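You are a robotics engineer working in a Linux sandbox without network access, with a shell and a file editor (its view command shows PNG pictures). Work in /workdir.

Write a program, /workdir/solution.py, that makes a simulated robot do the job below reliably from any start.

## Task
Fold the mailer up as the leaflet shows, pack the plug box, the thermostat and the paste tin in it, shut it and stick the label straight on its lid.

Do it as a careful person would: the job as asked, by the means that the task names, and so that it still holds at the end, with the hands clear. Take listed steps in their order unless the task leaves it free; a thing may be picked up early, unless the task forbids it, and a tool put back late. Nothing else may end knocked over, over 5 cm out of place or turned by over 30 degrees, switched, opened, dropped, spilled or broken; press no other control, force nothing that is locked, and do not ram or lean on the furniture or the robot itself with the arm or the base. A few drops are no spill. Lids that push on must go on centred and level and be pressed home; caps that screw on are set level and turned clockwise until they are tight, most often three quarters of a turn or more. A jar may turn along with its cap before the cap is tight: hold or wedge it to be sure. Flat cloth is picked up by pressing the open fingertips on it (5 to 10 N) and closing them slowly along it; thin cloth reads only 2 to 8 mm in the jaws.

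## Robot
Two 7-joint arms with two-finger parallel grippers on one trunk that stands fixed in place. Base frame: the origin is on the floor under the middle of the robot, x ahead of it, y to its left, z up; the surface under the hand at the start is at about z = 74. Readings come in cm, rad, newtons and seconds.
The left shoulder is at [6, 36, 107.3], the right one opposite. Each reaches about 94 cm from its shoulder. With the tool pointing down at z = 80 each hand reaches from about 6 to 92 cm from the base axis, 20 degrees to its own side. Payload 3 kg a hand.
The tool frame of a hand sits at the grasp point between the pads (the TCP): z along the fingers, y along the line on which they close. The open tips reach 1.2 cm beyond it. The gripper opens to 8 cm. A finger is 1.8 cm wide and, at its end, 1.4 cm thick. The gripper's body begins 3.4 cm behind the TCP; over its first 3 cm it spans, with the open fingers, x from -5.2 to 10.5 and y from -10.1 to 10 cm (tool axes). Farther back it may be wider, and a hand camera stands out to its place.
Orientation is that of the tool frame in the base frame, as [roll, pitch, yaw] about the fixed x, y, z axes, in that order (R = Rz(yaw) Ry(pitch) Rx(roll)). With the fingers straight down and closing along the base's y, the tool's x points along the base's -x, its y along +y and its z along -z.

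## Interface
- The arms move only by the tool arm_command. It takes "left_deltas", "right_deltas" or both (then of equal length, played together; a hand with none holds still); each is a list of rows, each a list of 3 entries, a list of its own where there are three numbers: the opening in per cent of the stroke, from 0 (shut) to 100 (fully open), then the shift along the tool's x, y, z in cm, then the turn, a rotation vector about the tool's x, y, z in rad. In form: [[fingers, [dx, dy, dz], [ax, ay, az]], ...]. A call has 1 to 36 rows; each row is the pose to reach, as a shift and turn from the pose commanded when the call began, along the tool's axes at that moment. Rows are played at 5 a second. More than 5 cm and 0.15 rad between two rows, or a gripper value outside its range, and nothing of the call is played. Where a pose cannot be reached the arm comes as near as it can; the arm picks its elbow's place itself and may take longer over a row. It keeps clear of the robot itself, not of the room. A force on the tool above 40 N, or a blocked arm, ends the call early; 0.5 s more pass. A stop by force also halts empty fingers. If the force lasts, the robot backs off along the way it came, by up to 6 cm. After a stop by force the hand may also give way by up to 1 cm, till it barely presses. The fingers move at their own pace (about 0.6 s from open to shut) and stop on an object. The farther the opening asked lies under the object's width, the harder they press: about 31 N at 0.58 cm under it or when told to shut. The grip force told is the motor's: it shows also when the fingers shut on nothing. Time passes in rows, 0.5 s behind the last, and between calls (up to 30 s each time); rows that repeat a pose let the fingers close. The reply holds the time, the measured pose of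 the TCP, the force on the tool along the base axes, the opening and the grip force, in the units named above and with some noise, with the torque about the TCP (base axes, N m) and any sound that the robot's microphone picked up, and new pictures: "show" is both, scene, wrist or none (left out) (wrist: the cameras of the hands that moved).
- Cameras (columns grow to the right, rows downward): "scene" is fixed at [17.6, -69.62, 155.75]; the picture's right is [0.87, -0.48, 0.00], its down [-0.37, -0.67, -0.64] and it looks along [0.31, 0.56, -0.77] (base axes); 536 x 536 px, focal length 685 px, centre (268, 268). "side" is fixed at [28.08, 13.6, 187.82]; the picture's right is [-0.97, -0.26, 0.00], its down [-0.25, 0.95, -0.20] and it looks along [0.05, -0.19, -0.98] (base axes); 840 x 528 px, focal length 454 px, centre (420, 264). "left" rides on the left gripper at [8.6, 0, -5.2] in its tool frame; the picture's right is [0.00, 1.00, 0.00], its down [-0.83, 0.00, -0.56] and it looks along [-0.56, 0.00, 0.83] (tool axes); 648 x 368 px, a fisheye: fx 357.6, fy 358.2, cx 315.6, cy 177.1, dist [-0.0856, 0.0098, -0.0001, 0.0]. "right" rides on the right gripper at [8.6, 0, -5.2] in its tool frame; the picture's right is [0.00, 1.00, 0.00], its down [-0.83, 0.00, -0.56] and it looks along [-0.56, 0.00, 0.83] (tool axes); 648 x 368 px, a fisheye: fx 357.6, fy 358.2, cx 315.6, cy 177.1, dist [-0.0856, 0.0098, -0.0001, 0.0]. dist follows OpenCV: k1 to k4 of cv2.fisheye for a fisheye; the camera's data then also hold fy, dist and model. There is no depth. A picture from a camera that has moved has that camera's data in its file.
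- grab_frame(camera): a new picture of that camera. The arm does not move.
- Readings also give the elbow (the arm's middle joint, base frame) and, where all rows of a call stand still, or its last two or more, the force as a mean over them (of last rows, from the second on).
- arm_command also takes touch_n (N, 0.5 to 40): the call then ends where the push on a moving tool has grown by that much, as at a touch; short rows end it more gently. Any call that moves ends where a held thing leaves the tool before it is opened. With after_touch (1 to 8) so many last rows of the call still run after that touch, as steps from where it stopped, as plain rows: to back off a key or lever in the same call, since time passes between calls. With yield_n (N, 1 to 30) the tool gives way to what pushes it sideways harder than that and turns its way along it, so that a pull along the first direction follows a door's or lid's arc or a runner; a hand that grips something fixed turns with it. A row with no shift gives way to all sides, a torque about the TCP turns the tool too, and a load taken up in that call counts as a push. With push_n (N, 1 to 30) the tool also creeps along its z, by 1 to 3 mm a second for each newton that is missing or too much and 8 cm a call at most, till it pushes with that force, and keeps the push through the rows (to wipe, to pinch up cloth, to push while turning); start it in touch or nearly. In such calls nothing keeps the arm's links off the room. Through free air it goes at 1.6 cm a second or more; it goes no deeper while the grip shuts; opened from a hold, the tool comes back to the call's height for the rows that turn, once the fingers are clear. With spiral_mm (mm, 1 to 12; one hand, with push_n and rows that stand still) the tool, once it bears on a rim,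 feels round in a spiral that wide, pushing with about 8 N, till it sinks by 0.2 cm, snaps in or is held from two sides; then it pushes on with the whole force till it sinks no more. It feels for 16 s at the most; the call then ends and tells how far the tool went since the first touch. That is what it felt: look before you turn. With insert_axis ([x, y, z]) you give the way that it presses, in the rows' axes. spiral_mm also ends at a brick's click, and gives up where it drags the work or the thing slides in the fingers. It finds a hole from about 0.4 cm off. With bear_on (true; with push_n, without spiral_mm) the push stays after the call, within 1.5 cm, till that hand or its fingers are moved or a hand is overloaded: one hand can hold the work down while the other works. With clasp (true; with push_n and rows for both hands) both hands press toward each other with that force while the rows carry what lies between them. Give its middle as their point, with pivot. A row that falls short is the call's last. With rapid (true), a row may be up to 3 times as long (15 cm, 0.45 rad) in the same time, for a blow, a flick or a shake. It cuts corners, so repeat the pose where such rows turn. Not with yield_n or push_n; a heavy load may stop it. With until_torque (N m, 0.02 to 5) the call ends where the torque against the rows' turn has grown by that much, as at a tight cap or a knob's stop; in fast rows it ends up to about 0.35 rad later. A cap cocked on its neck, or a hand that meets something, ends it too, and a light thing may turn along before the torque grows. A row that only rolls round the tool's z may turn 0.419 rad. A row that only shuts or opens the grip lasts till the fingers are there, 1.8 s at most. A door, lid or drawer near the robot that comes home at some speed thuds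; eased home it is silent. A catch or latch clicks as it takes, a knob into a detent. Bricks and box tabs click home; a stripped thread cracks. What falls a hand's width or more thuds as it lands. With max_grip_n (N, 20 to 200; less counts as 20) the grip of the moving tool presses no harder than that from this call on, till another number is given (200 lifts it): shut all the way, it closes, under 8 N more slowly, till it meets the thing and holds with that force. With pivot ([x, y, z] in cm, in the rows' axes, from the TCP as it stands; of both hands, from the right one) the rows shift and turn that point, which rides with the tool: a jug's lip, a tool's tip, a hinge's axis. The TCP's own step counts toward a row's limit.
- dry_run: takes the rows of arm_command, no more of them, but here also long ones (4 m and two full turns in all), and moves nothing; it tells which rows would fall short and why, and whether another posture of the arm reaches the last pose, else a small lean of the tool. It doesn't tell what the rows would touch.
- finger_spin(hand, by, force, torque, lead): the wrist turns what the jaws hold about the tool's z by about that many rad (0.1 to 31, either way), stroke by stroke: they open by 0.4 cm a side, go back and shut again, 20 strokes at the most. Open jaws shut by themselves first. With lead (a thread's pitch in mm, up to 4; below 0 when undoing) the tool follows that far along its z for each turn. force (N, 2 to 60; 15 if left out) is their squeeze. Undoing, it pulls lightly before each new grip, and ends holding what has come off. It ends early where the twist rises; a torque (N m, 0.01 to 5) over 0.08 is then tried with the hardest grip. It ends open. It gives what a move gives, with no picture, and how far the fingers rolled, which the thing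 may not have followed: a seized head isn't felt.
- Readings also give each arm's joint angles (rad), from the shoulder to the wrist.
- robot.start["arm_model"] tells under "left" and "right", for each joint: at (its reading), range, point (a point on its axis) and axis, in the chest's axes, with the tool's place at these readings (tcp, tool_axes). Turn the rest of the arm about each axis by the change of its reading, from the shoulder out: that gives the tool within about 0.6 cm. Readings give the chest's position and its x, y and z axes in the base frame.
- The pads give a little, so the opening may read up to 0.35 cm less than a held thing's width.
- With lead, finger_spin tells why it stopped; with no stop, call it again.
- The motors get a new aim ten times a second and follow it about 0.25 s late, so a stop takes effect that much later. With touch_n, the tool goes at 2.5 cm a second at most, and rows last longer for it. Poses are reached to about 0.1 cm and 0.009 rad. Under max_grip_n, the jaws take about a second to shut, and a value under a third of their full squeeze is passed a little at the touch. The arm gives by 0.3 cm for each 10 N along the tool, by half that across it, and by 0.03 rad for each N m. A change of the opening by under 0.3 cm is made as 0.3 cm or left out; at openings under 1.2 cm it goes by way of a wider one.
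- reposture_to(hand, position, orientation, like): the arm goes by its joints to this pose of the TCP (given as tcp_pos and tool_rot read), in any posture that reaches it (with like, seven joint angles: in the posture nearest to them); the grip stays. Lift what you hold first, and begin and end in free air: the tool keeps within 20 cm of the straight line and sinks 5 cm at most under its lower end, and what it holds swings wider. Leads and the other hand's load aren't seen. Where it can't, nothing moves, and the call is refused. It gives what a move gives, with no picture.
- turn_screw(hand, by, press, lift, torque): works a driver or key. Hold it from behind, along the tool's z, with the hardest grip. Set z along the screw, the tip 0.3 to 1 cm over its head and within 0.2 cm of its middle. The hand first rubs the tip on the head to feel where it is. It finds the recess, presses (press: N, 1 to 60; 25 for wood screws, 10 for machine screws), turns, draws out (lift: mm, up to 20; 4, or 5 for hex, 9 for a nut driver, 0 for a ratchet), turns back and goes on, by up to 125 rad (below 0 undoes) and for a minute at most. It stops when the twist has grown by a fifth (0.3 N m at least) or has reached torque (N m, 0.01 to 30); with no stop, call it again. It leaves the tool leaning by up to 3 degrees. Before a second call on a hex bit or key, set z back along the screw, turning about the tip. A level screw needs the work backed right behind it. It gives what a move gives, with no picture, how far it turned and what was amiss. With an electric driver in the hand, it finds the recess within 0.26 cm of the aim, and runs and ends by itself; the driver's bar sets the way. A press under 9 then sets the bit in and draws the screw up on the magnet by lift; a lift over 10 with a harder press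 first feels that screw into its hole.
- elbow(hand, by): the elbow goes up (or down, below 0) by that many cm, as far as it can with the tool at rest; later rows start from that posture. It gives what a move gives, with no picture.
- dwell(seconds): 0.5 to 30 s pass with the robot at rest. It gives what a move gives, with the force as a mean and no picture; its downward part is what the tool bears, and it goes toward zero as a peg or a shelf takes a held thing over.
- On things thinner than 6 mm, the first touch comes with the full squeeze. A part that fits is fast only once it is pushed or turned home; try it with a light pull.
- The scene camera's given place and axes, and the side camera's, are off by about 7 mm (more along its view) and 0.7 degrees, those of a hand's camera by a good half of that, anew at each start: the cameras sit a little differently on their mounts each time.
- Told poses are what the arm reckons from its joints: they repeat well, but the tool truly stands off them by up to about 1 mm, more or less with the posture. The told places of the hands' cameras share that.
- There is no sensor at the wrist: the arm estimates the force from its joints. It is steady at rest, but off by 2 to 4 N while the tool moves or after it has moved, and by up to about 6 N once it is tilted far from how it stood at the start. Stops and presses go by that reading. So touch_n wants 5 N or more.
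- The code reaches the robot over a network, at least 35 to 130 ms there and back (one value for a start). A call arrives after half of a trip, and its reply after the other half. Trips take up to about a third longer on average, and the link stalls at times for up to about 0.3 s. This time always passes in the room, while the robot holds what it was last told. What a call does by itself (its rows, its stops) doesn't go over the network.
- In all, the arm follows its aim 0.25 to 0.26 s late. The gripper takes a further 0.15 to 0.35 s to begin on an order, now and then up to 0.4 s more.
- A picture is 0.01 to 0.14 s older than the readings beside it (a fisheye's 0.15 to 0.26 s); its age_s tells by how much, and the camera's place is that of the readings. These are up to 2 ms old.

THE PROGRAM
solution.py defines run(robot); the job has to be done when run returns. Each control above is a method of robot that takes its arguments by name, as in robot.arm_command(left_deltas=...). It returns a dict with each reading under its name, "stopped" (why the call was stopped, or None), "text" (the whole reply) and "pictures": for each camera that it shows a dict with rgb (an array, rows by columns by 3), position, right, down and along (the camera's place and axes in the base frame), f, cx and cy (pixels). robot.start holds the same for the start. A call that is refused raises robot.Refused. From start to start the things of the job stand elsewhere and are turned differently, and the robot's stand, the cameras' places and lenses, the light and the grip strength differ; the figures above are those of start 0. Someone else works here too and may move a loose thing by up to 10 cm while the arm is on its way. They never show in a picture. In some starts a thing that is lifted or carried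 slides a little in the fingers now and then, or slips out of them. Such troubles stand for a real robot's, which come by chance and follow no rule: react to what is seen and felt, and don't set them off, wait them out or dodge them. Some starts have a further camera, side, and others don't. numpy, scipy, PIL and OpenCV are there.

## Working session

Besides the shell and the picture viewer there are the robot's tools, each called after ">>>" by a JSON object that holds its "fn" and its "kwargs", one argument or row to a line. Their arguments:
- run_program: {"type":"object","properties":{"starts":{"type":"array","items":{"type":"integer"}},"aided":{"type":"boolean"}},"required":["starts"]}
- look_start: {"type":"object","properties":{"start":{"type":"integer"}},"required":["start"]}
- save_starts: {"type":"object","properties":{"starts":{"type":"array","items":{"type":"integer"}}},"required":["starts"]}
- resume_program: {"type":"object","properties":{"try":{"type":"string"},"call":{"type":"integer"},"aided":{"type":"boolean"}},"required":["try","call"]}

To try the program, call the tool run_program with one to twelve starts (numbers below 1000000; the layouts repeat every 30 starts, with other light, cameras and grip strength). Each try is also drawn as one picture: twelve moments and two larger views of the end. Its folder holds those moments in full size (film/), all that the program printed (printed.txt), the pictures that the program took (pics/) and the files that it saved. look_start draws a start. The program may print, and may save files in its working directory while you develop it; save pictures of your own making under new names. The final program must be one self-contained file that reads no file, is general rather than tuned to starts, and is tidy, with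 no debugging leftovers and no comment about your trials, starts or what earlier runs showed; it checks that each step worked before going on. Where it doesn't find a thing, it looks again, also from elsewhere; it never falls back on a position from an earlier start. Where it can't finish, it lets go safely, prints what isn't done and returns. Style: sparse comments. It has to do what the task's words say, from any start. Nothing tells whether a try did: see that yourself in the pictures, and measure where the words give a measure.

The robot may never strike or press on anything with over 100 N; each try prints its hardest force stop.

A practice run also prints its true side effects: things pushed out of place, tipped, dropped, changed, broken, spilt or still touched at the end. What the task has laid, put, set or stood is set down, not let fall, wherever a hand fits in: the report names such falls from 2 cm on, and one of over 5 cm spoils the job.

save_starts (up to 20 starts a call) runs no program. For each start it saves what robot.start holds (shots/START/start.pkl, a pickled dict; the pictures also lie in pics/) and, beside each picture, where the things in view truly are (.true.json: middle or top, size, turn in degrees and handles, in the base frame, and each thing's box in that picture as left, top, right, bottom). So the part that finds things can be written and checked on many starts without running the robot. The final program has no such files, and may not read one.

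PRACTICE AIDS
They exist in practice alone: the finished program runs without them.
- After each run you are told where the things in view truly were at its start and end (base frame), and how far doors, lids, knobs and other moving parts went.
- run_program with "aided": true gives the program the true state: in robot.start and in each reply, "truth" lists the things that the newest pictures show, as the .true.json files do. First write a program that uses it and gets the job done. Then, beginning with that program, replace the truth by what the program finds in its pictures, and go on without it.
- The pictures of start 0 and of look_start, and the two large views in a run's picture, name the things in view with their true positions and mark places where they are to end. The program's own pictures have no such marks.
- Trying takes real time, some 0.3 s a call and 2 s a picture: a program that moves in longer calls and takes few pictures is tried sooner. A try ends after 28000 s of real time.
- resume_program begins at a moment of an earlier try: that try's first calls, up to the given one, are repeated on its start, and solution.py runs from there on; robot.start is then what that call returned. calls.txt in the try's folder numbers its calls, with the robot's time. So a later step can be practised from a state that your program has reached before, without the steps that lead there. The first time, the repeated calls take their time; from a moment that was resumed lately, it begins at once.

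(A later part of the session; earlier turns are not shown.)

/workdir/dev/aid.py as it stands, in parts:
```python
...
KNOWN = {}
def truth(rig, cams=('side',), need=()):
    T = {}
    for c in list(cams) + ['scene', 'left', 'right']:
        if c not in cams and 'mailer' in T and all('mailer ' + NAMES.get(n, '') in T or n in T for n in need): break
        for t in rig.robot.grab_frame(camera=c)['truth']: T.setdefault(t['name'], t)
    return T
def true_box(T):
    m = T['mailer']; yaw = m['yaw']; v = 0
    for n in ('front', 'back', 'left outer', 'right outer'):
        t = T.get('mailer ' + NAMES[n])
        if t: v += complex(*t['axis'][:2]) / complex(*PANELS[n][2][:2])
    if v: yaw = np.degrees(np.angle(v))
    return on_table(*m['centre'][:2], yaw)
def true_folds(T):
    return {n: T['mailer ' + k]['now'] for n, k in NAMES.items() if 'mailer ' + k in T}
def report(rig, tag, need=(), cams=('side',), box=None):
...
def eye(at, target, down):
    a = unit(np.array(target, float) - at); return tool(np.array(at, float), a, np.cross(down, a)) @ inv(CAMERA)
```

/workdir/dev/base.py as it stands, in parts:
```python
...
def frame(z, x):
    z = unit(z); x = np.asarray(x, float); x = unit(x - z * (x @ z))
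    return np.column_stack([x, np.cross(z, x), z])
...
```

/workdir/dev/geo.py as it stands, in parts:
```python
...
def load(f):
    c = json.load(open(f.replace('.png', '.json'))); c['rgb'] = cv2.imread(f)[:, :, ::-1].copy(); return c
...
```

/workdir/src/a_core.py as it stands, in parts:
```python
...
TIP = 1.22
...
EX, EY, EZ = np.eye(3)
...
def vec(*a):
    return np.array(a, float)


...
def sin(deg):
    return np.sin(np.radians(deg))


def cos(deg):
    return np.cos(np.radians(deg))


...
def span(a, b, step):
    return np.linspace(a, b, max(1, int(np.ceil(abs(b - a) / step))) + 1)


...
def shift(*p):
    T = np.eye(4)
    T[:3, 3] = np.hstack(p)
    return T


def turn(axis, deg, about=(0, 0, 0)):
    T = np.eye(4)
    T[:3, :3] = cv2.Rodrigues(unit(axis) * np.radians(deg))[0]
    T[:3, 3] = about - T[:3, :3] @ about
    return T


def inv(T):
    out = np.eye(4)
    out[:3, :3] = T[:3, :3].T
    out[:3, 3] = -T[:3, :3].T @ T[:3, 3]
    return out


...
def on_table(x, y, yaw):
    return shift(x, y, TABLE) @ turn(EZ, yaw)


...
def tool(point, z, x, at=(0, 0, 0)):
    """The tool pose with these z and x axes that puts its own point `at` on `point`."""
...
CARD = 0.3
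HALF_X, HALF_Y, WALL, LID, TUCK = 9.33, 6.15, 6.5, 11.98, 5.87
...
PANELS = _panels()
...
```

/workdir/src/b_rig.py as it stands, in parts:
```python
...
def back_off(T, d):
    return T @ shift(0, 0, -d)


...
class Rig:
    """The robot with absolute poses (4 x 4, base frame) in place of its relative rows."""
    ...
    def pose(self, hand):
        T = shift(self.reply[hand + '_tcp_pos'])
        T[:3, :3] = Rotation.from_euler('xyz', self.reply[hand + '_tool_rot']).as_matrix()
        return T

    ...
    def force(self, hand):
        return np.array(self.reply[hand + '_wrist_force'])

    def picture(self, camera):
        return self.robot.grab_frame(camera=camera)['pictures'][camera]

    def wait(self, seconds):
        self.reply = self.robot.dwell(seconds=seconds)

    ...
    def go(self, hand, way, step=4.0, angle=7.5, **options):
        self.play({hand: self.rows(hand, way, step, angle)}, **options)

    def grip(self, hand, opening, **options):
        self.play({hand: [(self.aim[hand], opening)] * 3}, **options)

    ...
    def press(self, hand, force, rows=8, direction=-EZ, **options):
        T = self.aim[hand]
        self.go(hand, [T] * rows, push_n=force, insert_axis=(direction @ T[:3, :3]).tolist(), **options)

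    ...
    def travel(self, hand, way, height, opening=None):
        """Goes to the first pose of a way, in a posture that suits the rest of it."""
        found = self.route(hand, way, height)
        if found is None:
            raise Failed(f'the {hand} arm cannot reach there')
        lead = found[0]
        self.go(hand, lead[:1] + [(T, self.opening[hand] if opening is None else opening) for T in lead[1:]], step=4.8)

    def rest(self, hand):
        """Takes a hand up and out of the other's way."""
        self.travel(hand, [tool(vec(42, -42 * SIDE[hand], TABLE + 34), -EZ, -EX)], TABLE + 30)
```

```bash
cd /workdir; ls runs; ls runs/022_start15 runs/023* ; tail -40 runs/022_start15/calls.txt; cat runs/022_start15/printed.txt | tail -30; cat runs/023*/printed.txt
```

```text
003_start0
004_start0
005_start0
006_start15
007_start15
008_start15
009_start15
010_start15
011_start15
012_start15
013_start15
014_start15
015_start15
016_start15
017_start15
018_start15
019_start15
020_start15
021_start15
022_start15
023_start15
024_start15
runs/022_start15:
calls.txt
film
film.png
pics
printed.txt
solution.py

runs/023_start15:
calls.txt
film
film.png
pics
printed.txt
solution.py
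15 20.8 s arm_command
16 24.0 s arm_command
17 24.1 s grab_frame
18 25.4 s arm_command
19 27.2 s arm_command
20 30.2 s arm_command
21 31.6 s arm_command
22 33.6 s arm_command
23 34.6 s arm_command
24 37.8 s arm_command
25 37.8 s grab_frame
26 39.2 s arm_command
27 41.0 s arm_command
28 43.7 s arm_command
29 45.1 s arm_command
30 46.7 s arm_command
31 47.7 s arm_command
32 47.7 s grab_frame
33 52.8 s arm_command
34 54.2 s arm_command
35 55.5 s arm_command
36 57.9 s arm_command
37 59.3 s arm_command
38 63.3 s arm_command
39 67.1 s arm_command
40 68.3 s arm_command
41 70.0 s arm_command
42 72.6 s arm_command
43 74.4 s arm_command
44 75.2 s arm_command
45 76.0 s arm_command
46 76.8 s arm_command
47 77.6 s arm_command
48 79.1 s arm_command
49 79.2 s grab_frame
50 81.0 s arm_command
51 81.1 s grab_frame
52 83.1 s arm_command
53 83.1 s grab_frame
54 87.4 s arm_command
thermostat {'name': 'thermostat', 'centre': [82.0, 23.6, 76.2], 'size': [5.2, 5.2, 4.4], 'yaw': 160.0, 'tilt': 0, 'foot_top_z': [74.0, 78.3]} 5.08 28.0
[-1.2 -0.6 -0.4] 5.08
paste tin {'name': 'paste tin', 'centre': [58.5, 25.8, 75.2], 'size': [4.9, 4.9, 2.5], 'yaw': 167.0, 'tilt': 0, 'foot_top_z': [74.0, 76.5]} 0.0 19.4
[-0.9 -0.9 -0.2] 0.0
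plug box {'name': 'plug box', 'centre': [47.8, 32.7, 74.9], 'size': [10.5, 4.5, 1.8], 'yaw': -22.0, 'tilt': 0, 'foot_top_z': [74.0, 75.8]} 4.48 27.5
[-0.1 -0.5 -0.9] 4.48
parked: box [54.  -5.3] -83.1 z-0.05 t0 |
table -1.1102230246251565e-15 [-4.7  0.   6.4]
near: box [54.1 -5.4] -83.1 z-0.05 t0 |front=0 | l [-1.09  1.56  1.72] F[-2 -4 15] w7.98 | r [  2.69 -14.12   1.3 ] F[-2 -2  2] w0.00
push: box [54.2 -5.4] -83.1 z-0.05 t0 |front=-0 | l [-1.05  1.58  1.7 ] F[ 0 -2 16] w7.98 | r [  2.72 -13.92   1.32] F[-1 -8  4] w0.00
20: box [54.3 -5.4] -82.5 z-0.05 t0 |front=0 | l [-1.04  1.54  1.7 ] F[ 0 -1 15] w7.98 | r [  2.51 -13.5    3.45] F[-3 -1  1] w0.00
Traceback (most recent call last):
  File "solution.py", line 441, in run
    rig.go('right', [D @ arc(a) for a in span(a0, a1, 3)[1:]], push_n=8, insert_axis=(H[:3, 1] @ A[:3, :3]).tolist()); report(rig, a1, ['front'])
    ~~~~~~^^^^^^^^^^^^^^^^^^^^^^^^^^^^^^^^^^^^^^^^^^^^^^^^^^^^^^^^^^^^^^^^^^^^^^^^^^^^^^^^^^^^^^^^^^^^^^^^^^^^^^^^^^^
  File "solution.py", line 331, in go
    self.play({hand: self.rows(hand, way, step, angle)}, **options)
    ~~~~~~~~~^^^^^^^^^^^^^^^^^^^^^^^^^^^^^^^^^^^^^^^^^^^^^^^^^^^^^^
  File "solution.py", line 318, in play
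    raise Stopped(self.reply['stopped'] or 'a pose was out of reach')
<run_path>.Stopped: a pose was out of reach
start: box [54.1 -5.4] -83.1 z-0.05 t0 | | l [-1.09  1.55  1.7 ] F[-2 -5 15] w7.98 | r [  2.78 -14.72   1.3 ] F[-2 -2  2] w0.00
y 0.08 4 at [-6.54  0.18] F [-1.08 -3.09 -0.2 ] [-0.77 -0.51  0.2 ] dz 0.84 1.2 1.2 0 holder 15.1
y 0 4 stopped in row 4 (right hand): the force on the tool passed its limit at 40 N (the readings are from after the stop); the commanded pose is now the measured one
y 0 8 at [-6.46  0.  ] F [-0.76 -7.06  0.9 ] [ 0.77 -4.43 -2.9 ] dz 0.79 7.5 7.6 0 holder 15.6
y 0 14 at [-6.43  0.03] F [ -0.77 -12.81   5.5 ] [-1.61 -9.97  0.3 ] dz 0.76 6.6 6.6 0 holder 16.0
pad 0 5 a pose was out of reach
pad 0 12 a pose was out of reach
Traceback (most recent call last):
  File "solution.py", line 423, in run
    rig.go('right', [shift(0, 0, 2) @ rig.aim['right'], (P(-L - .7, 2), g), P(-L - .7, .5)], step=1)
    ~~~~~~^^^^^^^^^^^^^^^^^^^^^^^^^^^^^^^^^^^^^^^^^^^^^^^^^^^^^^^^^^^^^^^^^^^^^^^^^^^^^^^^^^^^^^^^^^
  File "solution.py", line 331, in go
    self.play({hand: self.rows(hand, way, step, angle)}, **options)
    ~~~~~~~~~^^^^^^^^^^^^^^^^^^^^^^^^^^^^^^^^^^^^^^^^^^^^^^^^^^^^^^
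  File "solution.py", line 318, in play
    raise Stopped(self.reply['stopped'] or 'a pose was out of reach')
<run_path>.Stopped: a pose was out of reach

During handling of the above exception, another exception occurred:

Traceback (most recent call last):
  File "solution.py", line 432, in run
    print(face, h, F, e); rig.go('right', [shift(-.5 * H[:3, 1] + .5 * EZ) @ rig.aim['right']], step=.5); rig.press('left', 16, 10, bear_on=True)
                          ~~~~~~^^^^^^^^^^^^^^^^^^^^^^^^^^^^^^^^^^^^^^^^^^^^^^^^^^^^^^^^^^^^^^^^^^^^^^^^
  File "solution.py", line 331, in go
    self.play({hand: self.rows(hand, way, step, angle)}, **options)
    ~~~~~~~~~^^^^^^^^^^^^^^^^^^^^^^^^^^^^^^^^^^^^^^^^^^^^^^^^^^^^^^
  File "solution.py", line 318, in play
    raise Stopped(self.reply['stopped'] or 'a pose was out of reach')
<run_path>.Stopped: a pose was out of reach
```

View /workdir/start0/pics/000_scene.png

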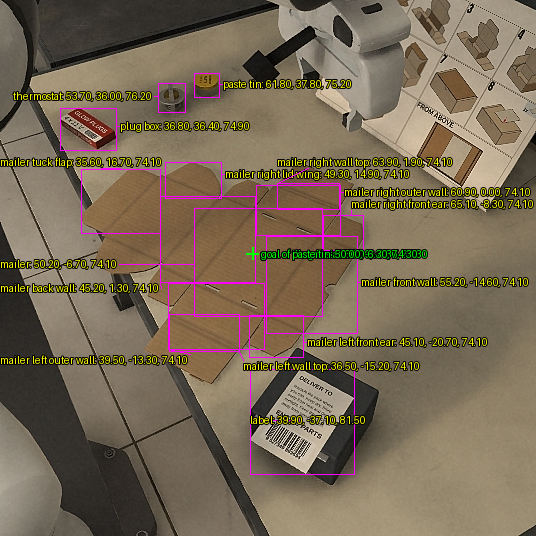

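```bash
cd /workdir; cat runs/024*/printed.txt | tail -12; python - <<'E'
import json,glob
T={}
for f in glob.glob('shots/15/pics/*.true.json'):
    for t in json.load(open(f))['things']: T.setdefault(t['name'],t)
for k,t in T.items():
    if 'mailer ' not in k or k in('mailer front wall','mailer inside'): print(t)
E
cat dev/layouts.py | head -50
```

```text
start: box [54.1 -5.4] -83.1 z-0.05 t0 | | l [-1.09  1.55  1.7 ] F[-2 -5 15] w7.98 | r [  2.78 -14.72   1.3 ] F[-2 -2  2] w0.00
dry every row is in reach
0.3 -0.1 0.05 down 0.01 6.9 at [-6.61  0.01] F [-1.22 -7.61  8.8 ] [-1.43 -4.36 -0.6 ] dz 0.67 5.7 holder 16.4
0.3 -0.1 0.05 down 0.00 1.9 at [-6.39  0.01] F [-1.6  -7.36  2.4 ] [-0.54 -6.08 -0.3 ] dz 0.76 6.8 holder 15.2
0.6 -0.1 0.05 down 0.06 1.1 at [-6.49  0.02] F [-1.32 -8.5   3.  ] [-3.   -5.15  0.2 ] dz 0.74 6.7 holder 15.2
0.6 -0.2 0.05 down 0.00 1.5 at [-6.47 -0.01] F [-1.76 -7.23  5.3 ] [-1.48 -5.86 -1.8 ] dz 0.72 6.5 holder 15.0
0.6 -0.05 0.05 down 0.13 3.1 at [-6.46  0.06] F [-1.29 -7.5   4.  ] [-2.52 -4.61 -0.3 ] dz 0.83 7.2 holder 15.3
0.6 -0.1 0.1 down 0.01 3.4 at [-6.42  0.01] F [-0.52 -7.8   4.8 ] [-0.58 -5.17 -0.4 ] dz 0.75 6.6 holder 16.8
0.3 0 0.05 down 0.17 0.4 at [-6.46  0.07] F [-0.4  -8.42  1.3 ] [-1.38 -5.87 -0.7 ] dz 0.84 7.4 holder 16.5
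0.3 -0.2 0.1 down -0.01 3.6 at [-6.49 -0.01] F [-2.28 -8.88  6.5 ] [-1.45 -5.66  0.3 ] dz 0.71 6.1 holder 16.4
{'name': 'mailer', 'centre': [54.0, -5.3, 74.1], 'size': [18.6, 12.3, 0.3], 'yaw': -83.0, 'tilt': 0, 'foot_top_z': [74.0, 74.3], 'box': [419, 258, 561, 388]}
{'name': 'plug box', 'centre': [47.8, 32.7, 74.9], 'size': [10.5, 4.5, 1.8], 'yaw': -22.0, 'tilt': 0, 'foot_top_z': [74.0, 75.8], 'box': [251, 172, 322, 226]}
{'name': 'mailer inside', 'top': [54.4, -5.3, 74.3], 'size': [14.2, 9.6], 'yaw': -83.0}
{'name': 'thermostat', 'centre': [82.0, 23.6, 76.2], 'size': [5.2, 5.2, 4.4], 'yaw': 160.0, 'tilt': 0, 'foot_top_z': [74.0, 78.3], 'box': [449, 68, 480, 98]}
{'name': 'paste tin', 'centre': [58.5, 25.8, 75.2], 'size': [4.9, 4.9, 2.5], 'yaw': 167.0, 'tilt': 0, 'foot_top_z': [74.0, 76.5], 'box': [346, 161, 376, 194]}
{'name': 'label', 'centre': [64.7, -35.7, 81.5], 'size': [7.6, 11.4, 0.0], 'yaw': -121.0, 'tilt': 0, 'foot_top_z': [81.4, 81.6]}
{'name': 'label feeder', 'centre': [66.9, -37.0, 77.7], 'size': [12.0, 11.8, 7.5], 'yaw': -121.0, 'tilt': 0, 'foot_top_z': [74.0, 81.5]}
import json,glob,numpy as np,cv2,pickle
def T(s):
    d={}
    for f in glob.glob(f'/workdir/shots/{s}/pics/*.true.json'):
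        for t in json.load(open(f))['things']: d.setdefault(t['name'],t)
    return d
half=[(0,-12.65),(12,-12.4),(14.7,-10.9),(14.7,-6.3),(15.83,-6.15),(22.9,-5.8),(22.9,5.8),(15.83,6.15),(14.7,6.3),(14.7,10.9),(12,12.4),(8.3,12.8),(12,14.5),(13.9,18.3),(13.9,22),(8,24.3),(7.8,29),(6,30.5)]
OUT=np.array(half+[(-x,y) for x,y in half[::-1]])
def R2(a): a=np.radians(a); return np.array([[np.cos(a),-np.sin(a)],[np.sin(a),np.cos(a)]])
if __name__=='__main__':
    ims=[]
    for s in range(30):
        d=T(s); im=np.full((240,320,3),255,np.uint8); px=lambda P:np.int32(np.c_[160-np.array(P)[:,1]*2.5,240-(np.array(P)[:,0]-10)*2.5])
        for x in range(20,101,20): cv2.line(im,tuple(px([(x,-64)])[0]),tuple(px([(x,64)])[0]),(225,225,225))
        for y in range(-60,61,20): cv2.line(im,tuple(px([(0,y)])[0]),tuple(px([(110,y)])[0]),(225,225,225) if y else (150,150,150))
        m=d['mailer']; cv2.polylines(im,[px(OUT@R2(m['yaw']).T+m['centre'][:2])],True,(0,80,160),2)
        row=f"{s} M {m['centre'][:2]} {m['yaw']:.0f}"
        for n,c in (('plug box',(0,0,255)),('thermostat',(100,100,100)),('paste tin',(0,200,230)),('label feeder',(0,0,0)),('label',(255,0,0))):
            if n in d:
                t=d[n]; a,b=t['size'][:2]; q=np.array([(a,b),(-a,b),(-a,-b),(a,-b)])/2
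                cv2.polylines(im,[px(q@R2(t['yaw']).T+t['centre'][:2])],True,c,2)
                if n=='label': row+=f" L {t['centre'][:2]} {t['yaw']:.0f}"
        cv2.putText(im,str(s),(5,20),0,.7,(0,0,0),2); cv2.rectangle(im,(0,0),(319,239),(0,0,0)); ims.append(im); print(row)
    cv2.imwrite('/workdir/pics/layouts.png',np.vstack([np.hstack(ims[i:i+6]) for i in range(0,30,6)]))
```

View /workdir/shots/15/pics/000_side.png

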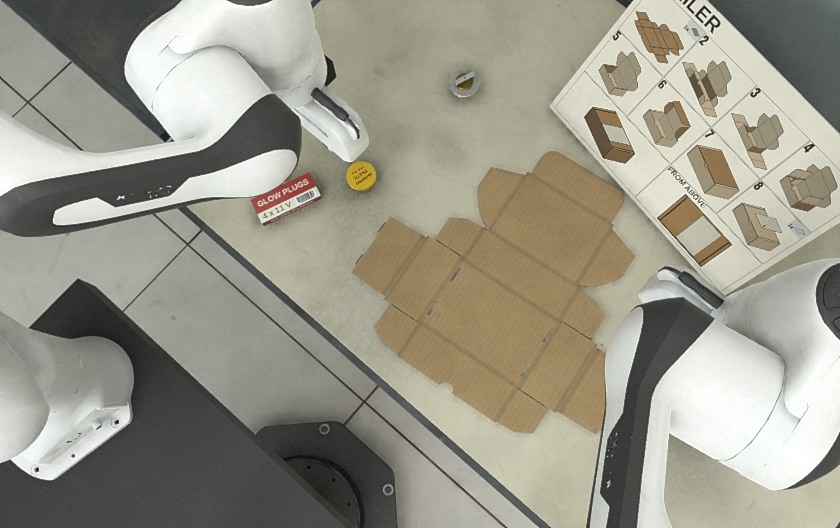

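```bash
cd /workdir; cat > src/d_job.py <<'E'


# ---------------------------------------------------------------- the job

def pinch(x, flip=1, lean=0, depth=5.9):
    """The tool pose that holds the flat front wall by its edge, in the mailer's frame."""
    T = tool(vec(x, -HALF_Y - depth, CARD / 2), EY, flip * EX)
    return turn(EZ, lean, T[:3, 3]) @ T


def front_at(angle):
    return turn(-EX, angle, PANELS['front'][1])


def lifter(x, y, z, lean, flip):
    """Shut fingers, the lower edge of their flat back at this point of a flap's frame."""
    T = tool(vec(x, y, z), vec(0, sin(lean), -cos(lean)), flip * EX)
    return T @ shift(0, -np.sign(T[1, 1]) * 1.3, -TIP)


def lifter_arc(x, angle, r, flip):
    y, z = -r * cos(angle) - 0.15 * sin(angle), 0.15 + r * sin(angle) - 0.15 * cos(angle)
    return lifter(x, y, z, max(0, angle - 15) * 0.45, flip)


class Job:
    def __init__(self, robot):
        self.rig = Rig(robot)
        self.box = np.eye(4)
        self.folds = dict.fromkeys(PANELS, 0.0)

    def hold_down(self, hand, T, height=90):
        rig = self.rig
        rig.travel(hand, [shift(0, 0, 5) @ T, T], height, 100)
        rig.go(hand, [shift(0, 0, 0.6) @ T], step=1.5)
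        rig.go(hand, [shift(0, 0, -0.05) @ T], step=0.1)
        rig.press(hand, 16, 10, bear_on=True)

    def raise_flap(self, hand, H, length, x, flip):
        """Presses the fingers' back against a flap's edge and takes it up by friction."""
        rig, ahead = self.rig, H[:3, 1]
        rig.go(hand, [H @ lifter(x, -length - 0.6, z, 0, flip) for z in (1, 0.35)], step=0.5)
        rig.go(hand, [H @ lifter(x, -length - 0.6, -0.18, 0, flip)], step=0.04)
        rig.go(hand, [H @ lifter(x, -length + 0.1, -0.18, 0, flip)], step=0.06)
        rig.press(hand, 8, 5, ahead)
        slip = shift(rig.aim[hand][:3, 3] - (H @ lifter_arc(x, 0, length, flip))[:3, 3])
        rig.go(hand, [slip @ H @ lifter_arc(x, a, length, flip) for a in span(0, 24, 3)[1:]],
               push_n=8, insert_axis=(ahead @ rig.aim[hand][:3, :3]).tolist())
        self.note('24')
        arc = ((30, 0.1), (38, 0.15), (46, 0.25), (55, 0.35), (62, 0.6), (70, 0.9), (80, 1.0))
        rig.go(hand, [slip @ H @ lifter_arc(x, a, length - d, flip) for a, d in arc], step=0.4)
        self.note('80')
        rig.wait(3)
        rig.go(hand, [H @ lifter_arc(x, a, length + d, flip) for a, d in ((60, -0.5), (45, 0.5), (42, 2.5))], step=1)
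        self.note('free')
E
cat >> dev/aid.py <<'E'
class Aided(Job):
    def note(self, tag, need=('front',)): return report(self.rig, tag, need)
    def sync(self, tag='sync', need=()):
        self.box = report(self.rig, tag, need); self.folds.update(KNOWN); return self.box
E
cat > dev/g1.py <<'E'

def run(robot):
    J = Aided(robot); rig = J.rig; B = J.sync(); x = 2.8
    J.raise_flap('right', B @ shift(0, -HALF_Y, 0), WALL, x, 1); B = J.sync()
    G = pinch(x); P = B @ front_at(58) @ G
    rig.go('right', [(back_off(P, 4), 80)], step=2); rig.go('right', [P], step=1); J.note('round')
    rig.grip('right', 0); J.note('pinch')
    rig.go('left', [shift(0, 0, 8) @ rig.aim['left']]); rig.rest('left'); B = J.sync()
    G = inv(B @ front_at(58)) @ rig.aim['right']
    for z in (3, 12):
        rig.go('right', [shift(0, 0, z) @ B @ front_at(58) @ G], step=1); rig.wait(1); J.note(z); rig.picture('scene')
    C = on_table(52, 8, -90)
    rig.go('right', [shift(0, 0, 12) @ C @ front_at(58) @ G], step=2); rig.go('right', [C @ front_at(58) @ G], step=1); J.note('down')
    for a in (90, 110, 120, 126):
        rig.go('right', [C @ front_at(b) @ G for b in span(58 if a == 90 else a0, a, 4)]); a0 = a; J.note(a)
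    rig.wait(6); J.note('held')
    rig.go('right', [C @ front_at(b) @ G for b in span(126, 65, 4)]); J.note('back')
E
./mk g1
```

```text
(no output)
```

>>> {"fn": "resume_program", "kwargs": {
  "try": "022_start15",
  "call": 45,
  "aided": true
}}

```text
start 15: the program crashed; ended at 83 s after 4 calls; force stops 1, the hardest at 40 N; side effects: order box is still touched; picture: runs/025_start15/film.png
truly, at the start (base frame, cm): mailer middle [54.0, -5.3, 74.1], turned -83.0 degrees; plug box middle [47.8, 32.7, 74.9], turned -22.0 degrees; mailer inside top [54.4, -5.3, 74.3], turned -83.0 degrees; thermostat middle [82.0, 23.6, 76.2], turned 160.0 degrees; paste tin middle [58.5, 25.8, 75.2], turned 167.0 degrees; label middle [64.7, -35.7, 81.5], turned -121.0 degrees; label feeder middle [66.9, -37.0, 77.7], turned -121.0 degrees; mailer left inner wall middle [51.6, 14.3, 74.1], turned to 0.0 degrees (shut 90.0, open 0.0); mailer right inner wall middle [56.4, -24.9, 74.1], turned to 0.0 degrees (shut 90.0, open 0.0); mailer right wall top middle [56.0, -21.4, 74.1], turned to 0.0 degrees (shut 90.0, open 0.0); mailer right outer wall middle [55.5, -17.8, 74.1], turned to 0.0 degrees (shut 90.0, open 0.0); mailer right back ear middle [64.6, -15.9, 74.1], turned to 0.0 degrees (shut 90.0, open 0.0); mailer left wall top middle [52.1, 10.8, 74.1], turned to 0.0 degrees (shut 90.0, open 0.0); mailer left outer wall middle [52.5, 7.2, 74.1], turned to 0.0 degrees (shut 90.0, open 0.0); mailer right front ear middle [46.2, -18.1, 74.1], turned to -0.0 degrees (shut 90.0, open 0.0); mailer right lid wing middle [73.9, -13.6, 74.1], turned to 0.0 degrees (shut 90.0, open 0.0)
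truly, at the end (base frame, cm): mailer middle [54.3, -5.3, 74.2], turned -83.0 degrees; mailer inside top [54.7, -5.3, 74.3], turned -83.0 degrees; thermostat middle [64.1, 54.0, 76.2], turned 160.0 degrees; paste tin middle [63.4, 21.1, 75.2], turned 171.0 degrees; label middle [64.7, -35.7, 81.5], turned -121.0 degrees; mailer front wall middle [45.0, -6.5, 74.2], turned to -0.1 degrees (shut 90.0, open 0.0); mailer back wall middle [63.7, -4.2, 74.2], turned to 0.0 degrees (shut 90.0, open 0.0); mailer right front ear middle [46.6, -18.1, 74.2], turned to 0.0 degrees (shut 90.0, open 0.0); mailer left outer wall middle [52.8, 7.2, 74.2], turned to 0.0 degrees (shut 90.0, open 0.0); mailer left back ear middle [62.1, 7.5, 74.2], turned to 0.0 degrees (shut 90.0, open 0.0); mailer right outer wall middle [55.9, -17.8, 74.2], turned to 0.0 degrees (shut 90.0, open 0.0); mailer right back ear middle [65.0, -15.8, 74.2], turned to 0.0 degrees (shut 90.0, open 0.0); mailer left front ear middle [43.7, 5.2, 74.2], turned to 0.0 degrees (shut 90.0, open 0.0); mailer left wall top middle [52.4, 10.7, 74.2], turned to -0.0 degrees (shut 90.0, open 0.0); mailer right wall top middle [56.3, -21.4, 74.2], turned to -0.0 degrees (shut 90.0, open 0.0); mailer lid middle [72.8, -3.0, 74.2], turned to -0.0 degrees (shut 90.0, open 0.0)
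truly, parts that move: mailer left inner wall turns from 90 (shut) to 0 (open) degrees: 0 at the start, 0 to 0 on the way, 0 at the end; mailer right inner wall turns from 90 (shut) to 0 (open) degrees: 0 at the start, 0 to 0 on the way, 0 at the end; mailer right wall top turns from 90 (shut) to 0 (open) degrees: 0 at the start, 0 to 0 on the way, -0 at the end; mailer right outer wall turns from 90 (shut) to 0 (open) degrees: 0 at the start, 0 to 0 on the way, 0 at the end; mailer right back ear turns from 90 (shut) to 0 (open) degrees: 0 at the start, 0 to 0 on the way, 0 at the end; mailer left wall top turns from 90 (shut) to 0 (open) degrees: 0 at the start, 0 to 0 on the way, -0 at the end; mailer left outer wall turns from 90 (shut) to 0 (open) degrees: 0 at the start, 0 to 0.1 on the way, 0 at the end; mailer right front ear turns from 90 (shut) to 0 (open) degrees: -0 at the start, -0 to -0 on the way, 0 at the end
sync: box [54.1 -5.4] -83.1 z-0.05 t0 | | l [-1.09  1.55  1.7 ] F[-2 -5 15] w7.98 | r [  2.78 -14.72   1.3 ] F[-2 -2  2] w0.00
Traceback (most recent call last):
  File "solution.py", line 469, in run
    J.raise_flap('right', B @ shift(0, -HALF_Y, 0), WALL, x, 1); B = J.sync()
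    ~~~~~~~~~~~~^^^^^^^^^^^^^^^^^^^^^^^^^^^^^^^^^^^^^^^^^^^^^^^
  File "solution.py", line 415, in raise_flap
    rig.go(hand, [H @ lifter(x, -length + 0.1, -0.18, 0, flip)], step=0.06)
    ~~~~~~^^^^^^^^^^^^^^^^^^^^^^^^^^^^^^^^^^^^^^^^^^^^^^^^^^^^^^^^^^^^^^^^^
  File "solution.py", line 331, in go
    self.play({hand: self.rows(hand, way, step, angle)}, **options)
    ~~~~~~~~~^^^^^^^^^^^^^^^^^^^^^^^^^^^^^^^^^^^^^^^^^^^^^^^^^^^^^^
  File "solution.py", line 318, in play
    raise Stopped(self.reply['stopped'] or short)
<run_path>.Stopped: stopped in row 9 (right hand): the force on the tool passed its limit at 40 N (the readings are from after the stop); the commanded pose is now the measured one
```

```bash
cd /workdir; python - <<'E'
s=open('dev/g1.py').read()
s=s.replace("""    J.raise_flap('right', B @ shift(0, -HALF_Y, 0), WALL, x, 1); B = J.sync()
""","""    for k in range(4):
        try: J.raise_flap('right', B @ shift(0, -HALF_Y, 0), WALL, x, 1); B = J.sync(); break
        except Stopped as e:
            print(str(e)[:90]); rig.go('right', [shift(-.5 * B[:3, 1] + .5 * EZ) @ rig.aim['right']], step=.5); rig.press('left', 16, 10, bear_on=True); B = J.sync()
""")
open('dev/g1.py','w').write(s)
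E
./mk g1
```

```text
(no output)
```

>>> {"fn": "resume_program", "kwargs": {
  "try": "022_start15",
  "call": 45,
  "aided": true
}}

```text
start 15: the program crashed; ended at 84 s after 5 calls; force stops 2, the hardest at 40 N; side effects: order box is still touched; picture: runs/026_start15/film.png
truly, at the start (base frame, cm): mailer middle [54.0, -5.3, 74.1], turned -83.0 degrees; plug box middle [47.8, 32.7, 74.9], turned -22.0 degrees; mailer inside top [54.4, -5.3, 74.3], turned -83.0 degrees; thermostat middle [82.0, 23.6, 76.2], turned 160.0 degrees; paste tin middle [58.5, 25.8, 75.2], turned 167.0 degrees; label middle [64.7, -35.7, 81.5], turned -121.0 degrees; label feeder middle [66.9, -37.0, 77.7], turned -121.0 degrees; mailer left inner wall middle [51.6, 14.3, 74.1], turned to 0.0 degrees (shut 90.0, open 0.0); mailer right inner wall middle [56.4, -24.9, 74.1], turned to 0.0 degrees (shut 90.0, open 0.0); mailer right wall top middle [56.0, -21.4, 74.1], turned to 0.0 degrees (shut 90.0, open 0.0); mailer right outer wall middle [55.5, -17.8, 74.1], turned to 0.0 degrees (shut 90.0, open 0.0); mailer right back ear middle [64.6, -15.9, 74.1], turned to 0.0 degrees (shut 90.0, open 0.0); mailer left wall top middle [52.1, 10.8, 74.1], turned to 0.0 degrees (shut 90.0, open 0.0); mailer left outer wall middle [52.5, 7.2, 74.1], turned to 0.0 degrees (shut 90.0, open 0.0); mailer right front ear middle [46.2, -18.1, 74.1], turned to -0.0 degrees (shut 90.0, open 0.0); mailer right lid wing middle [73.9, -13.6, 74.1], turned to 0.0 degrees (shut 90.0, open 0.0)
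truly, at the end (base frame, cm): mailer middle [54.2, -5.3, 74.1], turned -83.0 degrees; mailer inside top [54.6, -5.3, 74.3], turned -83.0 degrees; thermostat middle [64.1, 54.0, 76.2], turned 160.0 degrees; paste tin middle [63.4, 21.1, 75.2], turned 171.0 degrees; label middle [64.7, -35.7, 81.5], turned -121.0 degrees; mailer front wall middle [44.9, -6.5, 74.2], turned to 0.4 degrees (shut 90.0, open 0.0); mailer back wall middle [63.5, -4.2, 74.1], turned to 0.0 degrees (shut 90.0, open 0.0); mailer right front ear middle [46.4, -18.1, 74.2], turned to -0.0 degrees (shut 90.0, open 0.0); mailer left outer wall middle [52.7, 7.2, 74.2], turned to 0.0 degrees (shut 90.0, open 0.0); mailer left back ear middle [62.0, 7.4, 74.2], turned to 0.0 degrees (shut 90.0, open 0.0); mailer right outer wall middle [55.7, -17.8, 74.2], turned to 0.0 degrees (shut 90.0, open 0.0); mailer right back ear middle [64.8, -15.9, 74.2], turned to 0.0 degrees (shut 90.0, open 0.0); mailer left front ear middle [43.6, 5.2, 74.2], turned to 0.0 degrees (shut 90.0, open 0.0); mailer left wall top middle [52.3, 10.7, 74.2], turned to -0.0 degrees (shut 90.0, open 0.0); mailer lid middle [72.7, -3.1, 74.2], turned to 0.0 degrees (shut 90.0, open 0.0); mailer right wall top middle [56.1, -21.4, 74.2], turned to -0.0 degrees (shut 90.0, open 0.0)
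truly, parts that move: mailer left inner wall turns from 90 (shut) to 0 (open) degrees: 0 at the start, 0 to 0 on the way, 0 at the end; mailer right inner wall turns from 90 (shut) to 0 (open) degrees: 0 at the start, 0 to 0 on the way, 0 at the end; mailer right wall top turns from 90 (shut) to 0 (open) degrees: 0 at the start, 0 to 0 on the way, -0 at the end; mailer right outer wall turns from 90 (shut) to 0 (open) degrees: 0 at the start, 0 to 0 on the way, 0 at the end; mailer right back ear turns from 90 (shut) to 0 (open) degrees: 0 at the start, 0 to 0 on the way, 0 at the end; mailer left wall top turns from 90 (shut) to 0 (open) degrees: 0 at the start, 0 to 0 on the way, -0 at the end; mailer left outer wall turns from 90 (shut) to 0 (open) degrees: 0 at the start, 0 to 0.1 on the way, 0 at the end; mailer right front ear turns from 90 (shut) to 0 (open) degrees: -0 at the start, -0 to -0 on the way, -0 at the end
sync: box [54.1 -5.4] -83.1 z-0.05 t0 | | l [-1.09  1.55  1.7 ] F[-2 -5 15] w7.98 | r [  2.78 -14.72   1.3 ] F[-2 -2  2] w0.00
stopped in row 10 (right hand): the force on the tool passed its limit at 40 N (the readin
Traceback (most recent call last):
  File "solution.py", line 470, in run
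    try: J.raise_flap('right', B @ shift(0, -HALF_Y, 0), WALL, x, 1); B = J.sync(); break
         ~~~~~~~~~~~~^^^^^^^^^^^^^^^^^^^^^^^^^^^^^^^^^^^^^^^^^^^^^^^
  File "solution.py", line 415, in raise_flap
    rig.go(hand, [H @ lifter(x, -length + 0.1, -0.18, 0, flip)], step=0.06)
    ~~~~~~^^^^^^^^^^^^^^^^^^^^^^^^^^^^^^^^^^^^^^^^^^^^^^^^^^^^^^^^^^^^^^^^^
  File "solution.py", line 331, in go
    self.play({hand: self.rows(hand, way, step, angle)}, **options)
    ~~~~~~~~~^^^^^^^^^^^^^^^^^^^^^^^^^^^^^^^^^^^^^^^^^^^^^^^^^^^^^^
  File "solution.py", line 318, in play
    raise Stopped(self.reply['stopped'] or short)
<run_path>.Stopped: stopped in row 10 (right hand): the force on the tool passed its limit at 40 N (the readings are from after the stop); the commanded pose is now the measured one

During handling of the above exception, another exception occurred:

Traceback (most recent call last):
  File "solution.py", line 472, in run
    print(str(e)[:90]); rig.go('right', [shift(-.5 * B[:3, 1] + .5 * EZ) @ rig.aim['right']], step=.5); rig.press('left', 16, 10, bear_on=True); B = J.sync()
                        ~~~~~~^^^^^^^^^^^^^^^^^^^^^^^^^^^^^^^^^^^^^^^^^^^^^^^^^^^^^^^^^^^^^^^^^^^^^^^^
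  File "solution.py", line 331, in go
    self.play({hand: self.rows(hand, way, step, angle)}, **options)
    ~~~~~~~~~^^^^^^^^^^^^^^^^^^^^^^^^^^^^^^^^^^^^^^^^^^^^^^^^^^^^^^
  File "solution.py", line 318, in play
    raise Stopped(self.reply['stopped'] or short)
<run_path>.Stopped: stopped in row 1 (right hand): the force on the tool passed its limit at 40 N (the readings are from after the stop); the commanded pose is now the measured one
```

```bash
cd /workdir; cat > dev/f3.py <<'E'

def run(robot):
    J = Aided(robot); rig = J.rig; B = J.sync(); L = 6.5; x = 2.8
    def insist(f):
        for k in range(5):
            try: return f()
            except Stopped: pass
    def ang():
        T = truth(rig, ('right',), ['front']); return true_folds(T)['front']
    for gap, h, v, over, lean in ((.6, -.18, .06, 0, 0), (.6, -.1, .05, 0, 0), (.6, -.1, .05, 0, 0), (.6, 0, .05, 0, 0), (.6, 0, .05, 0, 0),(.6, -.1, .05, 0, 3), (.6, -.1, .05, 0, 3), (.6, -.1, .05, 0, -3), (.6, -.1, .05, 0, -3), (.6, -.18, .06, 0, 0), (.6, -.18, .03, 0, 0), (.6, -.18, .03, 0, 0)):
        H = true_box(truth(rig)) @ shift(0, -HALF_Y, 0); st = 'go'; P = lambda y, z: H @ lifter(x, y, z + 2.6 * sin(max(lean, 0)), lean, 1); log = []
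        try:
            rig.go('right', [P(-L - gap, 1), P(-L - gap, .35)], step=.5); st = 'down'
            rig.go('right', [P(-L - gap, h)], step=.04); st = 'slide'
            for y in (-.25, -.1, .1):
                rig.go('right', [P(-L + y, h)], step=v); log += [np.round(rig.force('right') @ H[:3, :3])[1:].astype(int).tolist()]
            st = 'press'
            rig.press('right', 8, 5, H[:3, 1]); A = rig.aim['right']; p0 = (A[:3, 3] - P(0, 0)[:3, 3]) @ H[:3, :3]; st = 'lift'
            rig.go('right', [shift(0, 0, .9) @ A], step=.3, push_n=8, insert_axis=(H[:3, 1] @ A[:3, :3]).tolist())
            print(h, v, lean, log, 'at', p0[1:], ang())
            rig.go('right', [shift(-1 * H[:3, 1]) @ rig.aim['right']], step=.5)
        except Stopped as e:
            print(h, v, lean, log, st, str(e)[:20], (rig.pose('right')[:3, 3] - P(0, 0)[:3, 3]) @ H[:3, :3], rig.force('right') @ H[:3, :3], ang())
            insist(lambda: rig.go('right', [shift(-.5 * H[:3, 1] + .5 * EZ) @ rig.aim['right']], step=.5)); insist(lambda: rig.press('left', 16, 10, bear_on=True))
E
./mk f3
```

```text
(no output)
```

>>> {"fn": "resume_program", "kwargs": {
  "try": "022_start15",
  "call": 45,
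  "aided": true
}}

```text
start 15: the program ran to its end; ended at 225 s after 112 calls; force stops 4, the hardest at 40 N; side effects: order box is still touched; picture: runs/027_start15/film.png
truly, at the start (base frame, cm): mailer middle [54.0, -5.3, 74.1], turned -83.0 degrees; plug box middle [47.8, 32.7, 74.9], turned -22.0 degrees; mailer inside top [54.4, -5.3, 74.3], turned -83.0 degrees; thermostat middle [82.0, 23.6, 76.2], turned 160.0 degrees; paste tin middle [58.5, 25.8, 75.2], turned 167.0 degrees; label middle [64.7, -35.7, 81.5], turned -121.0 degrees; label feeder middle [66.9, -37.0, 77.7], turned -121.0 degrees; mailer left inner wall middle [51.6, 14.3, 74.1], turned to 0.0 degrees (shut 90.0, open 0.0); mailer right inner wall middle [56.4, -24.9, 74.1], turned to 0.0 degrees (shut 90.0, open 0.0); mailer right wall top middle [56.0, -21.4, 74.1], turned to 0.0 degrees (shut 90.0, open 0.0); mailer right outer wall middle [55.5, -17.8, 74.1], turned to 0.0 degrees (shut 90.0, open 0.0); mailer right back ear middle [64.6, -15.9, 74.1], turned to 0.0 degrees (shut 90.0, open 0.0); mailer left wall top middle [52.1, 10.8, 74.1], turned to 0.0 degrees (shut 90.0, open 0.0); mailer left outer wall middle [52.5, 7.2, 74.1], turned to 0.0 degrees (shut 90.0, open 0.0); mailer right front ear middle [46.2, -18.1, 74.1], turned to -0.0 degrees (shut 90.0, open 0.0); mailer right lid wing middle [73.9, -13.6, 74.1], turned to 0.0 degrees (shut 90.0, open 0.0)
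truly, at the end (base frame, cm): mailer middle [55.5, -5.6, 74.1], turned -82.0 degrees; plug box middle [44.0, 54.0, 74.9], turned 0.0 degrees; mailer inside top [55.9, -5.5, 74.3], turned -82.0 degrees; thermostat middle [64.1, 54.0, 76.2], turned 160.0 degrees; paste tin middle [63.4, 21.1, 75.2], turned 171.0 degrees; label middle [64.7, -35.7, 81.5], turned -121.0 degrees; mailer front wall middle [46.2, -6.9, 74.2], turned to 0.1 degrees (shut 90.0, open 0.0); mailer back wall middle [64.8, -4.2, 74.1], turned to 0.0 degrees (shut 90.0, open 0.0); mailer right front ear middle [48.0, -18.5, 74.2], turned to 0.0 degrees (shut 90.0, open 0.0); mailer left outer wall middle [53.7, 6.9, 74.2], turned to 0.1 degrees (shut 90.0, open 0.0); mailer right outer wall middle [57.3, -18.0, 74.2], turned to 0.0 degrees (shut 90.0, open 0.0); mailer left back ear middle [63.0, 7.4, 74.2], turned to 0.2 degrees (shut 90.0, open 0.0); mailer left front ear middle [44.6, 4.7, 74.2], turned to 0.0 degrees (shut 90.0, open 0.0); mailer right back ear middle [66.3, -15.9, 74.2], turned to 0.0 degrees (shut 90.0, open 0.0); mailer left wall top middle [53.2, 10.4, 74.2], turned to -0.0 degrees (shut 90.0, open 0.0); mailer right wall top middle [57.8, -21.6, 74.2], turned to -0.0 degrees (shut 90.0, open 0.0)
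truly, parts that move: mailer left inner wall turns from 90 (shut) to 0 (open) degrees: 0 at the start, 0 to 0 on the way, 0 at the end; mailer right inner wall turns from 90 (shut) to 0 (open) degrees: 0 at the start, 0 to 0 on the way, 0 at the end; mailer right wall top turns from 90 (shut) to 0 (open) degrees: 0 at the start, 0 to 0 on the way, -0 at the end; mailer right outer wall turns from 90 (shut) to 0 (open) degrees: 0 at the start, 0 to 0.1 on the way, 0 at the end; mailer right back ear turns from 90 (shut) to 0 (open) degrees: 0 at the start, 0 to 0 on the way, 0 at the end; mailer left wall top turns from 90 (shut) to 0 (open) degrees: 0 at the start, 0 to 0 on the way, -0 at the end; mailer left outer wall turns from 90 (shut) to 0 (open) degrees: 0 at the start, 0 to 0.2 on the way, 0.1 at the end; mailer right front ear turns from 90 (shut) to 0 (open) degrees: -0 at the start, -0 to -0 on the way, 0 at the end
sync: box [54.1 -5.4] -83.1 z-0.05 t0 | | l [-1.09  1.55  1.7 ] F[-2 -5 15] w7.98 | r [  2.78 -14.72   1.3 ] F[-2 -2  2] w0.00
-0.18 0.06 0 [[-6, 9], [-9, 9]] slide stopped in row 4 (ri [-0.12 -6.57  0.16] [-1.56 -0.42  3.  ] 0.3
-0.1 0.05 0 [] down stopped in row 8 (ri [ 0.07 -7.02  0.02] [-1.8 -2.4  1.8] 0.3
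-0.1 0.05 0 [] slide stopped in row 7 (ri [-0.03 -6.84  0.  ] [-0.09 -2.41  1.4 ] 0.2
0 0.05 0 [[-2, 0], [-2, 1], [-5, 2]] at [-6.49  0.02] 7.0
0 0.05 0 [[-3, 1], [-4, 1], [-9, 2]] at [-6.47  0.1 ] 6.7
-0.1 0.05 3 [[-4, 2], [-8, 3]] slide stopped in row 4 (le [ 0.1  -6.45  0.03] [-1.14 -3.28  1.3 ] 0.0
-0.1 0.05 3 [[-3, 5], [-2, 3], [-7, 5]] at [-6.56 -0.01] 6.1
-0.1 0.05 -3 [[-2, 2], [-5, 2], [-8, 4]] at [-6.45 -0.01] 6.5
-0.1 0.05 -3 [[-1, 2], [-4, 2], [-7, 3]] at [-6.45  0.06] 7.1
-0.18 0.06 0 [[-5, 5], [-10, 7], [-14, 8]] at [-6.42  0.01] 5.9
-0.18 0.03 0 [[-3, 4], [-5, 5], [-10, 6]] at [-6.5   0.01] 6.3
-0.18 0.03 0 [[-5, 4], [-10, 6], [-14, 7]] at [-6.55 -0.02] 7.0
```

```bash
cd /workdir; sed -i 's/-length - 0.6, -0.18, 0/-length - 0.6, -0.04, 0/; s/-length + 0.1, -0.18, 0, flip)\], step=0.06/-length + 0.1, -0.04, 0, flip)], step=0.05/' src/d_job.py
cat >> dev/aid.py <<'E'
def insist(f):
    for k in range(5):
        try: return f()
        except Stopped as e: print('insist', str(e)[:60])
E
sed -i "s/rig.go('right', \[shift(-.5 \* B\[:3, 1\] + .5 \* EZ) @ rig.aim\['right'\]\], step=.5); rig.press('left', 16, 10, bear_on=True)/insist(lambda: rig.go('right', [shift(-.5 * B[:3, 1] + .5 * EZ) @ rig.aim['right']], step=.5)); insist(lambda: rig.press('left', 16, 10, bear_on=True))/" dev/g1.py; ./mk g1; grep -n "0.04" src/d_job.py
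```

```text
43:        rig.go(hand, [H @ lifter(x, -length - 0.6, -0.04, 0, flip)], step=0.04)
44:        rig.go(hand, [H @ lifter(x, -length + 0.1, -0.04, 0, flip)], step=0.05)
```

>>> {"fn": "resume_program", "kwargs": {
  "try": "022_start15",
  "call": 45,
  "aided": true
}}

```text
start 15: the program ran to its end; ended at 141 s after 45 calls; force stops 0; side effects: none; picture: runs/028_start15/film.png
truly, at the start (base frame, cm): mailer middle [54.0, -5.3, 74.1], turned -83.0 degrees; plug box middle [47.8, 32.7, 74.9], turned -22.0 degrees; mailer inside top [54.4, -5.3, 74.3], turned -83.0 degrees; thermostat middle [82.0, 23.6, 76.2], turned 160.0 degrees; paste tin middle [58.5, 25.8, 75.2], turned 167.0 degrees; label middle [64.7, -35.7, 81.5], turned -121.0 degrees; label feeder middle [66.9, -37.0, 77.7], turned -121.0 degrees; mailer left inner wall middle [51.6, 14.3, 74.1], turned to 0.0 degrees (shut 90.0, open 0.0); mailer right inner wall middle [56.4, -24.9, 74.1], turned to 0.0 degrees (shut 90.0, open 0.0); mailer right wall top middle [56.0, -21.4, 74.1], turned to 0.0 degrees (shut 90.0, open 0.0); mailer right outer wall middle [55.5, -17.8, 74.1], turned to 0.0 degrees (shut 90.0, open 0.0); mailer right back ear middle [64.6, -15.9, 74.1], turned to 0.0 degrees (shut 90.0, open 0.0); mailer left wall top middle [52.1, 10.8, 74.1], turned to 0.0 degrees (shut 90.0, open 0.0); mailer left outer wall middle [52.5, 7.2, 74.1], turned to 0.0 degrees (shut 90.0, open 0.0); mailer right front ear middle [46.2, -18.1, 74.1], turned to -0.0 degrees (shut 90.0, open 0.0); mailer right lid wing middle [73.9, -13.6, 74.1], turned to 0.0 degrees (shut 90.0, open 0.0)
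truly, at the end (base frame, cm): mailer middle [54.3, -5.4, 74.1], turned -83.0 degrees; plug box middle [44.0, 54.0, 74.9], turned 0.0 degrees; mailer inside top [54.7, -5.3, 74.3], turned -83.0 degrees; thermostat middle [64.1, 54.0, 76.2], turned 160.0 degrees; paste tin middle [63.4, 21.1, 75.2], turned 171.0 degrees; label middle [64.7, -35.7, 81.5], turned -121.0 degrees; mailer left front ear middle [43.7, 5.1, 74.4], turned to 0.0 degrees (shut 90.0, open 0.0); mailer left outer wall middle [52.8, 7.1, 74.2], turned to 0.0 degrees (shut 90.0, open 0.0); mailer left wall top middle [52.3, 10.7, 74.2], turned to -0.0 degrees (shut 90.0, open 0.0); mailer front wall middle [45.1, -6.6, 74.4], turned to 4.1 degrees (shut 90.0, open 0.0); mailer left inner wall middle [51.9, 14.2, 74.2], turned to -0.0 degrees (shut 90.0, open 0.0); mailer left back ear middle [62.1, 7.4, 74.2], turned to 0.0 degrees (shut 90.0, open 0.0); mailer back wall middle [63.7, -4.2, 74.2], turned to 0.0 degrees (shut 90.0, open 0.0); mailer right front ear middle [46.6, -18.2, 74.4], turned to 0.0 degrees (shut 90.0, open 0.0); mailer right outer wall middle [55.9, -17.9, 74.2], turned to 0.0 degrees (shut 90.0, open 0.0); mailer left lid wing middle [71.6, 7.5, 74.2], turned to 0.0 degrees (shut 90.0, open 0.0)
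truly, parts that move: mailer left inner wall turns from 90 (shut) to 0 (open) degrees: 0 at the start, 0 to 0 on the way, -0 at the end; mailer right inner wall turns from 90 (shut) to 0 (open) degrees: 0 at the start, 0 to 0 on the way, -0 at the end; mailer right wall top turns from 90 (shut) to 0 (open) degrees: 0 at the start, 0 to 0 on the way, -0 at the end; mailer right outer wall turns from 90 (shut) to 0 (open) degrees: 0 at the start, 0 to 0 on the way, 0 at the end; mailer right back ear turns from 90 (shut) to 0 (open) degrees: 0 at the start, 0 to 0 on the way, 0 at the end; mailer left wall top turns from 90 (shut) to 0 (open) degrees: 0 at the start, 0 to 0 on the way, -0 at the end; mailer left outer wall turns from 90 (shut) to 0 (open) degrees: 0 at the start, 0 to 0.1 on the way, 0 at the end; mailer right front ear turns from 90 (shut) to 0 (open) degrees: -0 at the start, -0 to -0 on the way, 0 at the end
sync: box [54.1 -5.4] -83.1 z-0.05 t0 | | l [-1.09  1.55  1.7 ] F[-2 -5 15] w7.98 | r [  2.78 -14.72   1.3 ] F[-2 -2  2] w0.00
24: box [54.4 -5.4] -82.5 z-0.05 t0 |front=21 | l [-1.07  1.55  1.71] F[ 0  1 15] w7.99 | r [  2.66 -13.62   3.55] F[-1 -4 -2] w0.00
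80: box [54.4 -5.4] -82.5 z-0.05 t0 |front=4 | l [-1.07  1.55  1.71] F[ 1  0 15] w7.99 | r [ 2.59 -9.02  6.16] F[-2 -2  1] w0.00
free: box [54.4 -5.4] -82.5 z-0.05 t0 |front=4 | l [-1.07  1.54  1.71] F[ 0 -1 16] w7.99 | r [  2.52 -14.57   7.13] F[-1 -1 -1] w0.00
sync: box [54.4 -5.4] -82.5 z-0.05 t0 |front=4 | l [-1.07  1.54  1.71] F[ 0 -1 16] w7.99 | r [  2.52 -14.57   7.13] F[-1 -1 -1] w0.00
round: box [54.4 -5.4] -82.5 z-0.05 t0 |front=4 | l [-1.07  1.54  1.71] F[ 0  0 16] w7.99 | r [ 2.72 -9.05  5.3 ] F[-1 -2  1] w6.40
pinch: box [54.4 -5.4] -82.5 z-0.05 t0 |front=4 | l [-1.07  1.54  1.71] F[ 0 -1 16] w7.99 | r [ 2.78 -9.03  5.35] F[-2 -2  1] w0.00
sync: box [54.3 -5.4] -82.5 z-0.05 t0 |front=4 | r [ 2.77 -8.92  5.33] F[-1 -1  1] w0.00
3: box [54.3 -5.4] -82.5 z-0.05 t0 |front=4 | r [ 2.75 -8.93  8.26] F[-1 -1  0] w0.00
12: box [54.3 -5.4] -82.5 z-0.05 t0 |front=4 | r [ 2.76 -8.99 17.28] F[-1 -2  0] w0.00
down: box [54.3 -5.4] -82.5 z-0.05 t0 |front=4 | r [-12.08  -9.73   5.31] F[-1 -3  3] w0.00
90: box [54.3 -5.4] -82.5 z-0.05 t0 |front=4 | r [-11.64  -6.68   6.17] F[-2  0  2] w0.00
110: box [54.3 -5.4] -82.5 z-0.05 t0 |front=4 | r [-11.41  -4.66   5.86] F[-2 -3  1] w0.00
120: box [54.3 -5.4] -82.5 z-0.05 t0 |front=4 | r [-11.27  -3.78   5.43] F[-3 -3  2] w0.00
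126: box [54.3 -5.4] -82.5 z-0.05 t0 |front=4 | r [-11.22  -3.29   5.11] F[-3 -1  0] w0.00
held: box [54.3 -5.4] -82.5 z-0.05 t0 |front=4 | r [-11.2   -3.27   5.09] F[-3 -1  1] w0.00
back: box [54.3 -5.4] -82.5 z-0.05 t0 |front=4 | r [-11.89  -9.05   5.71] F[0 0 0] w0.00
```

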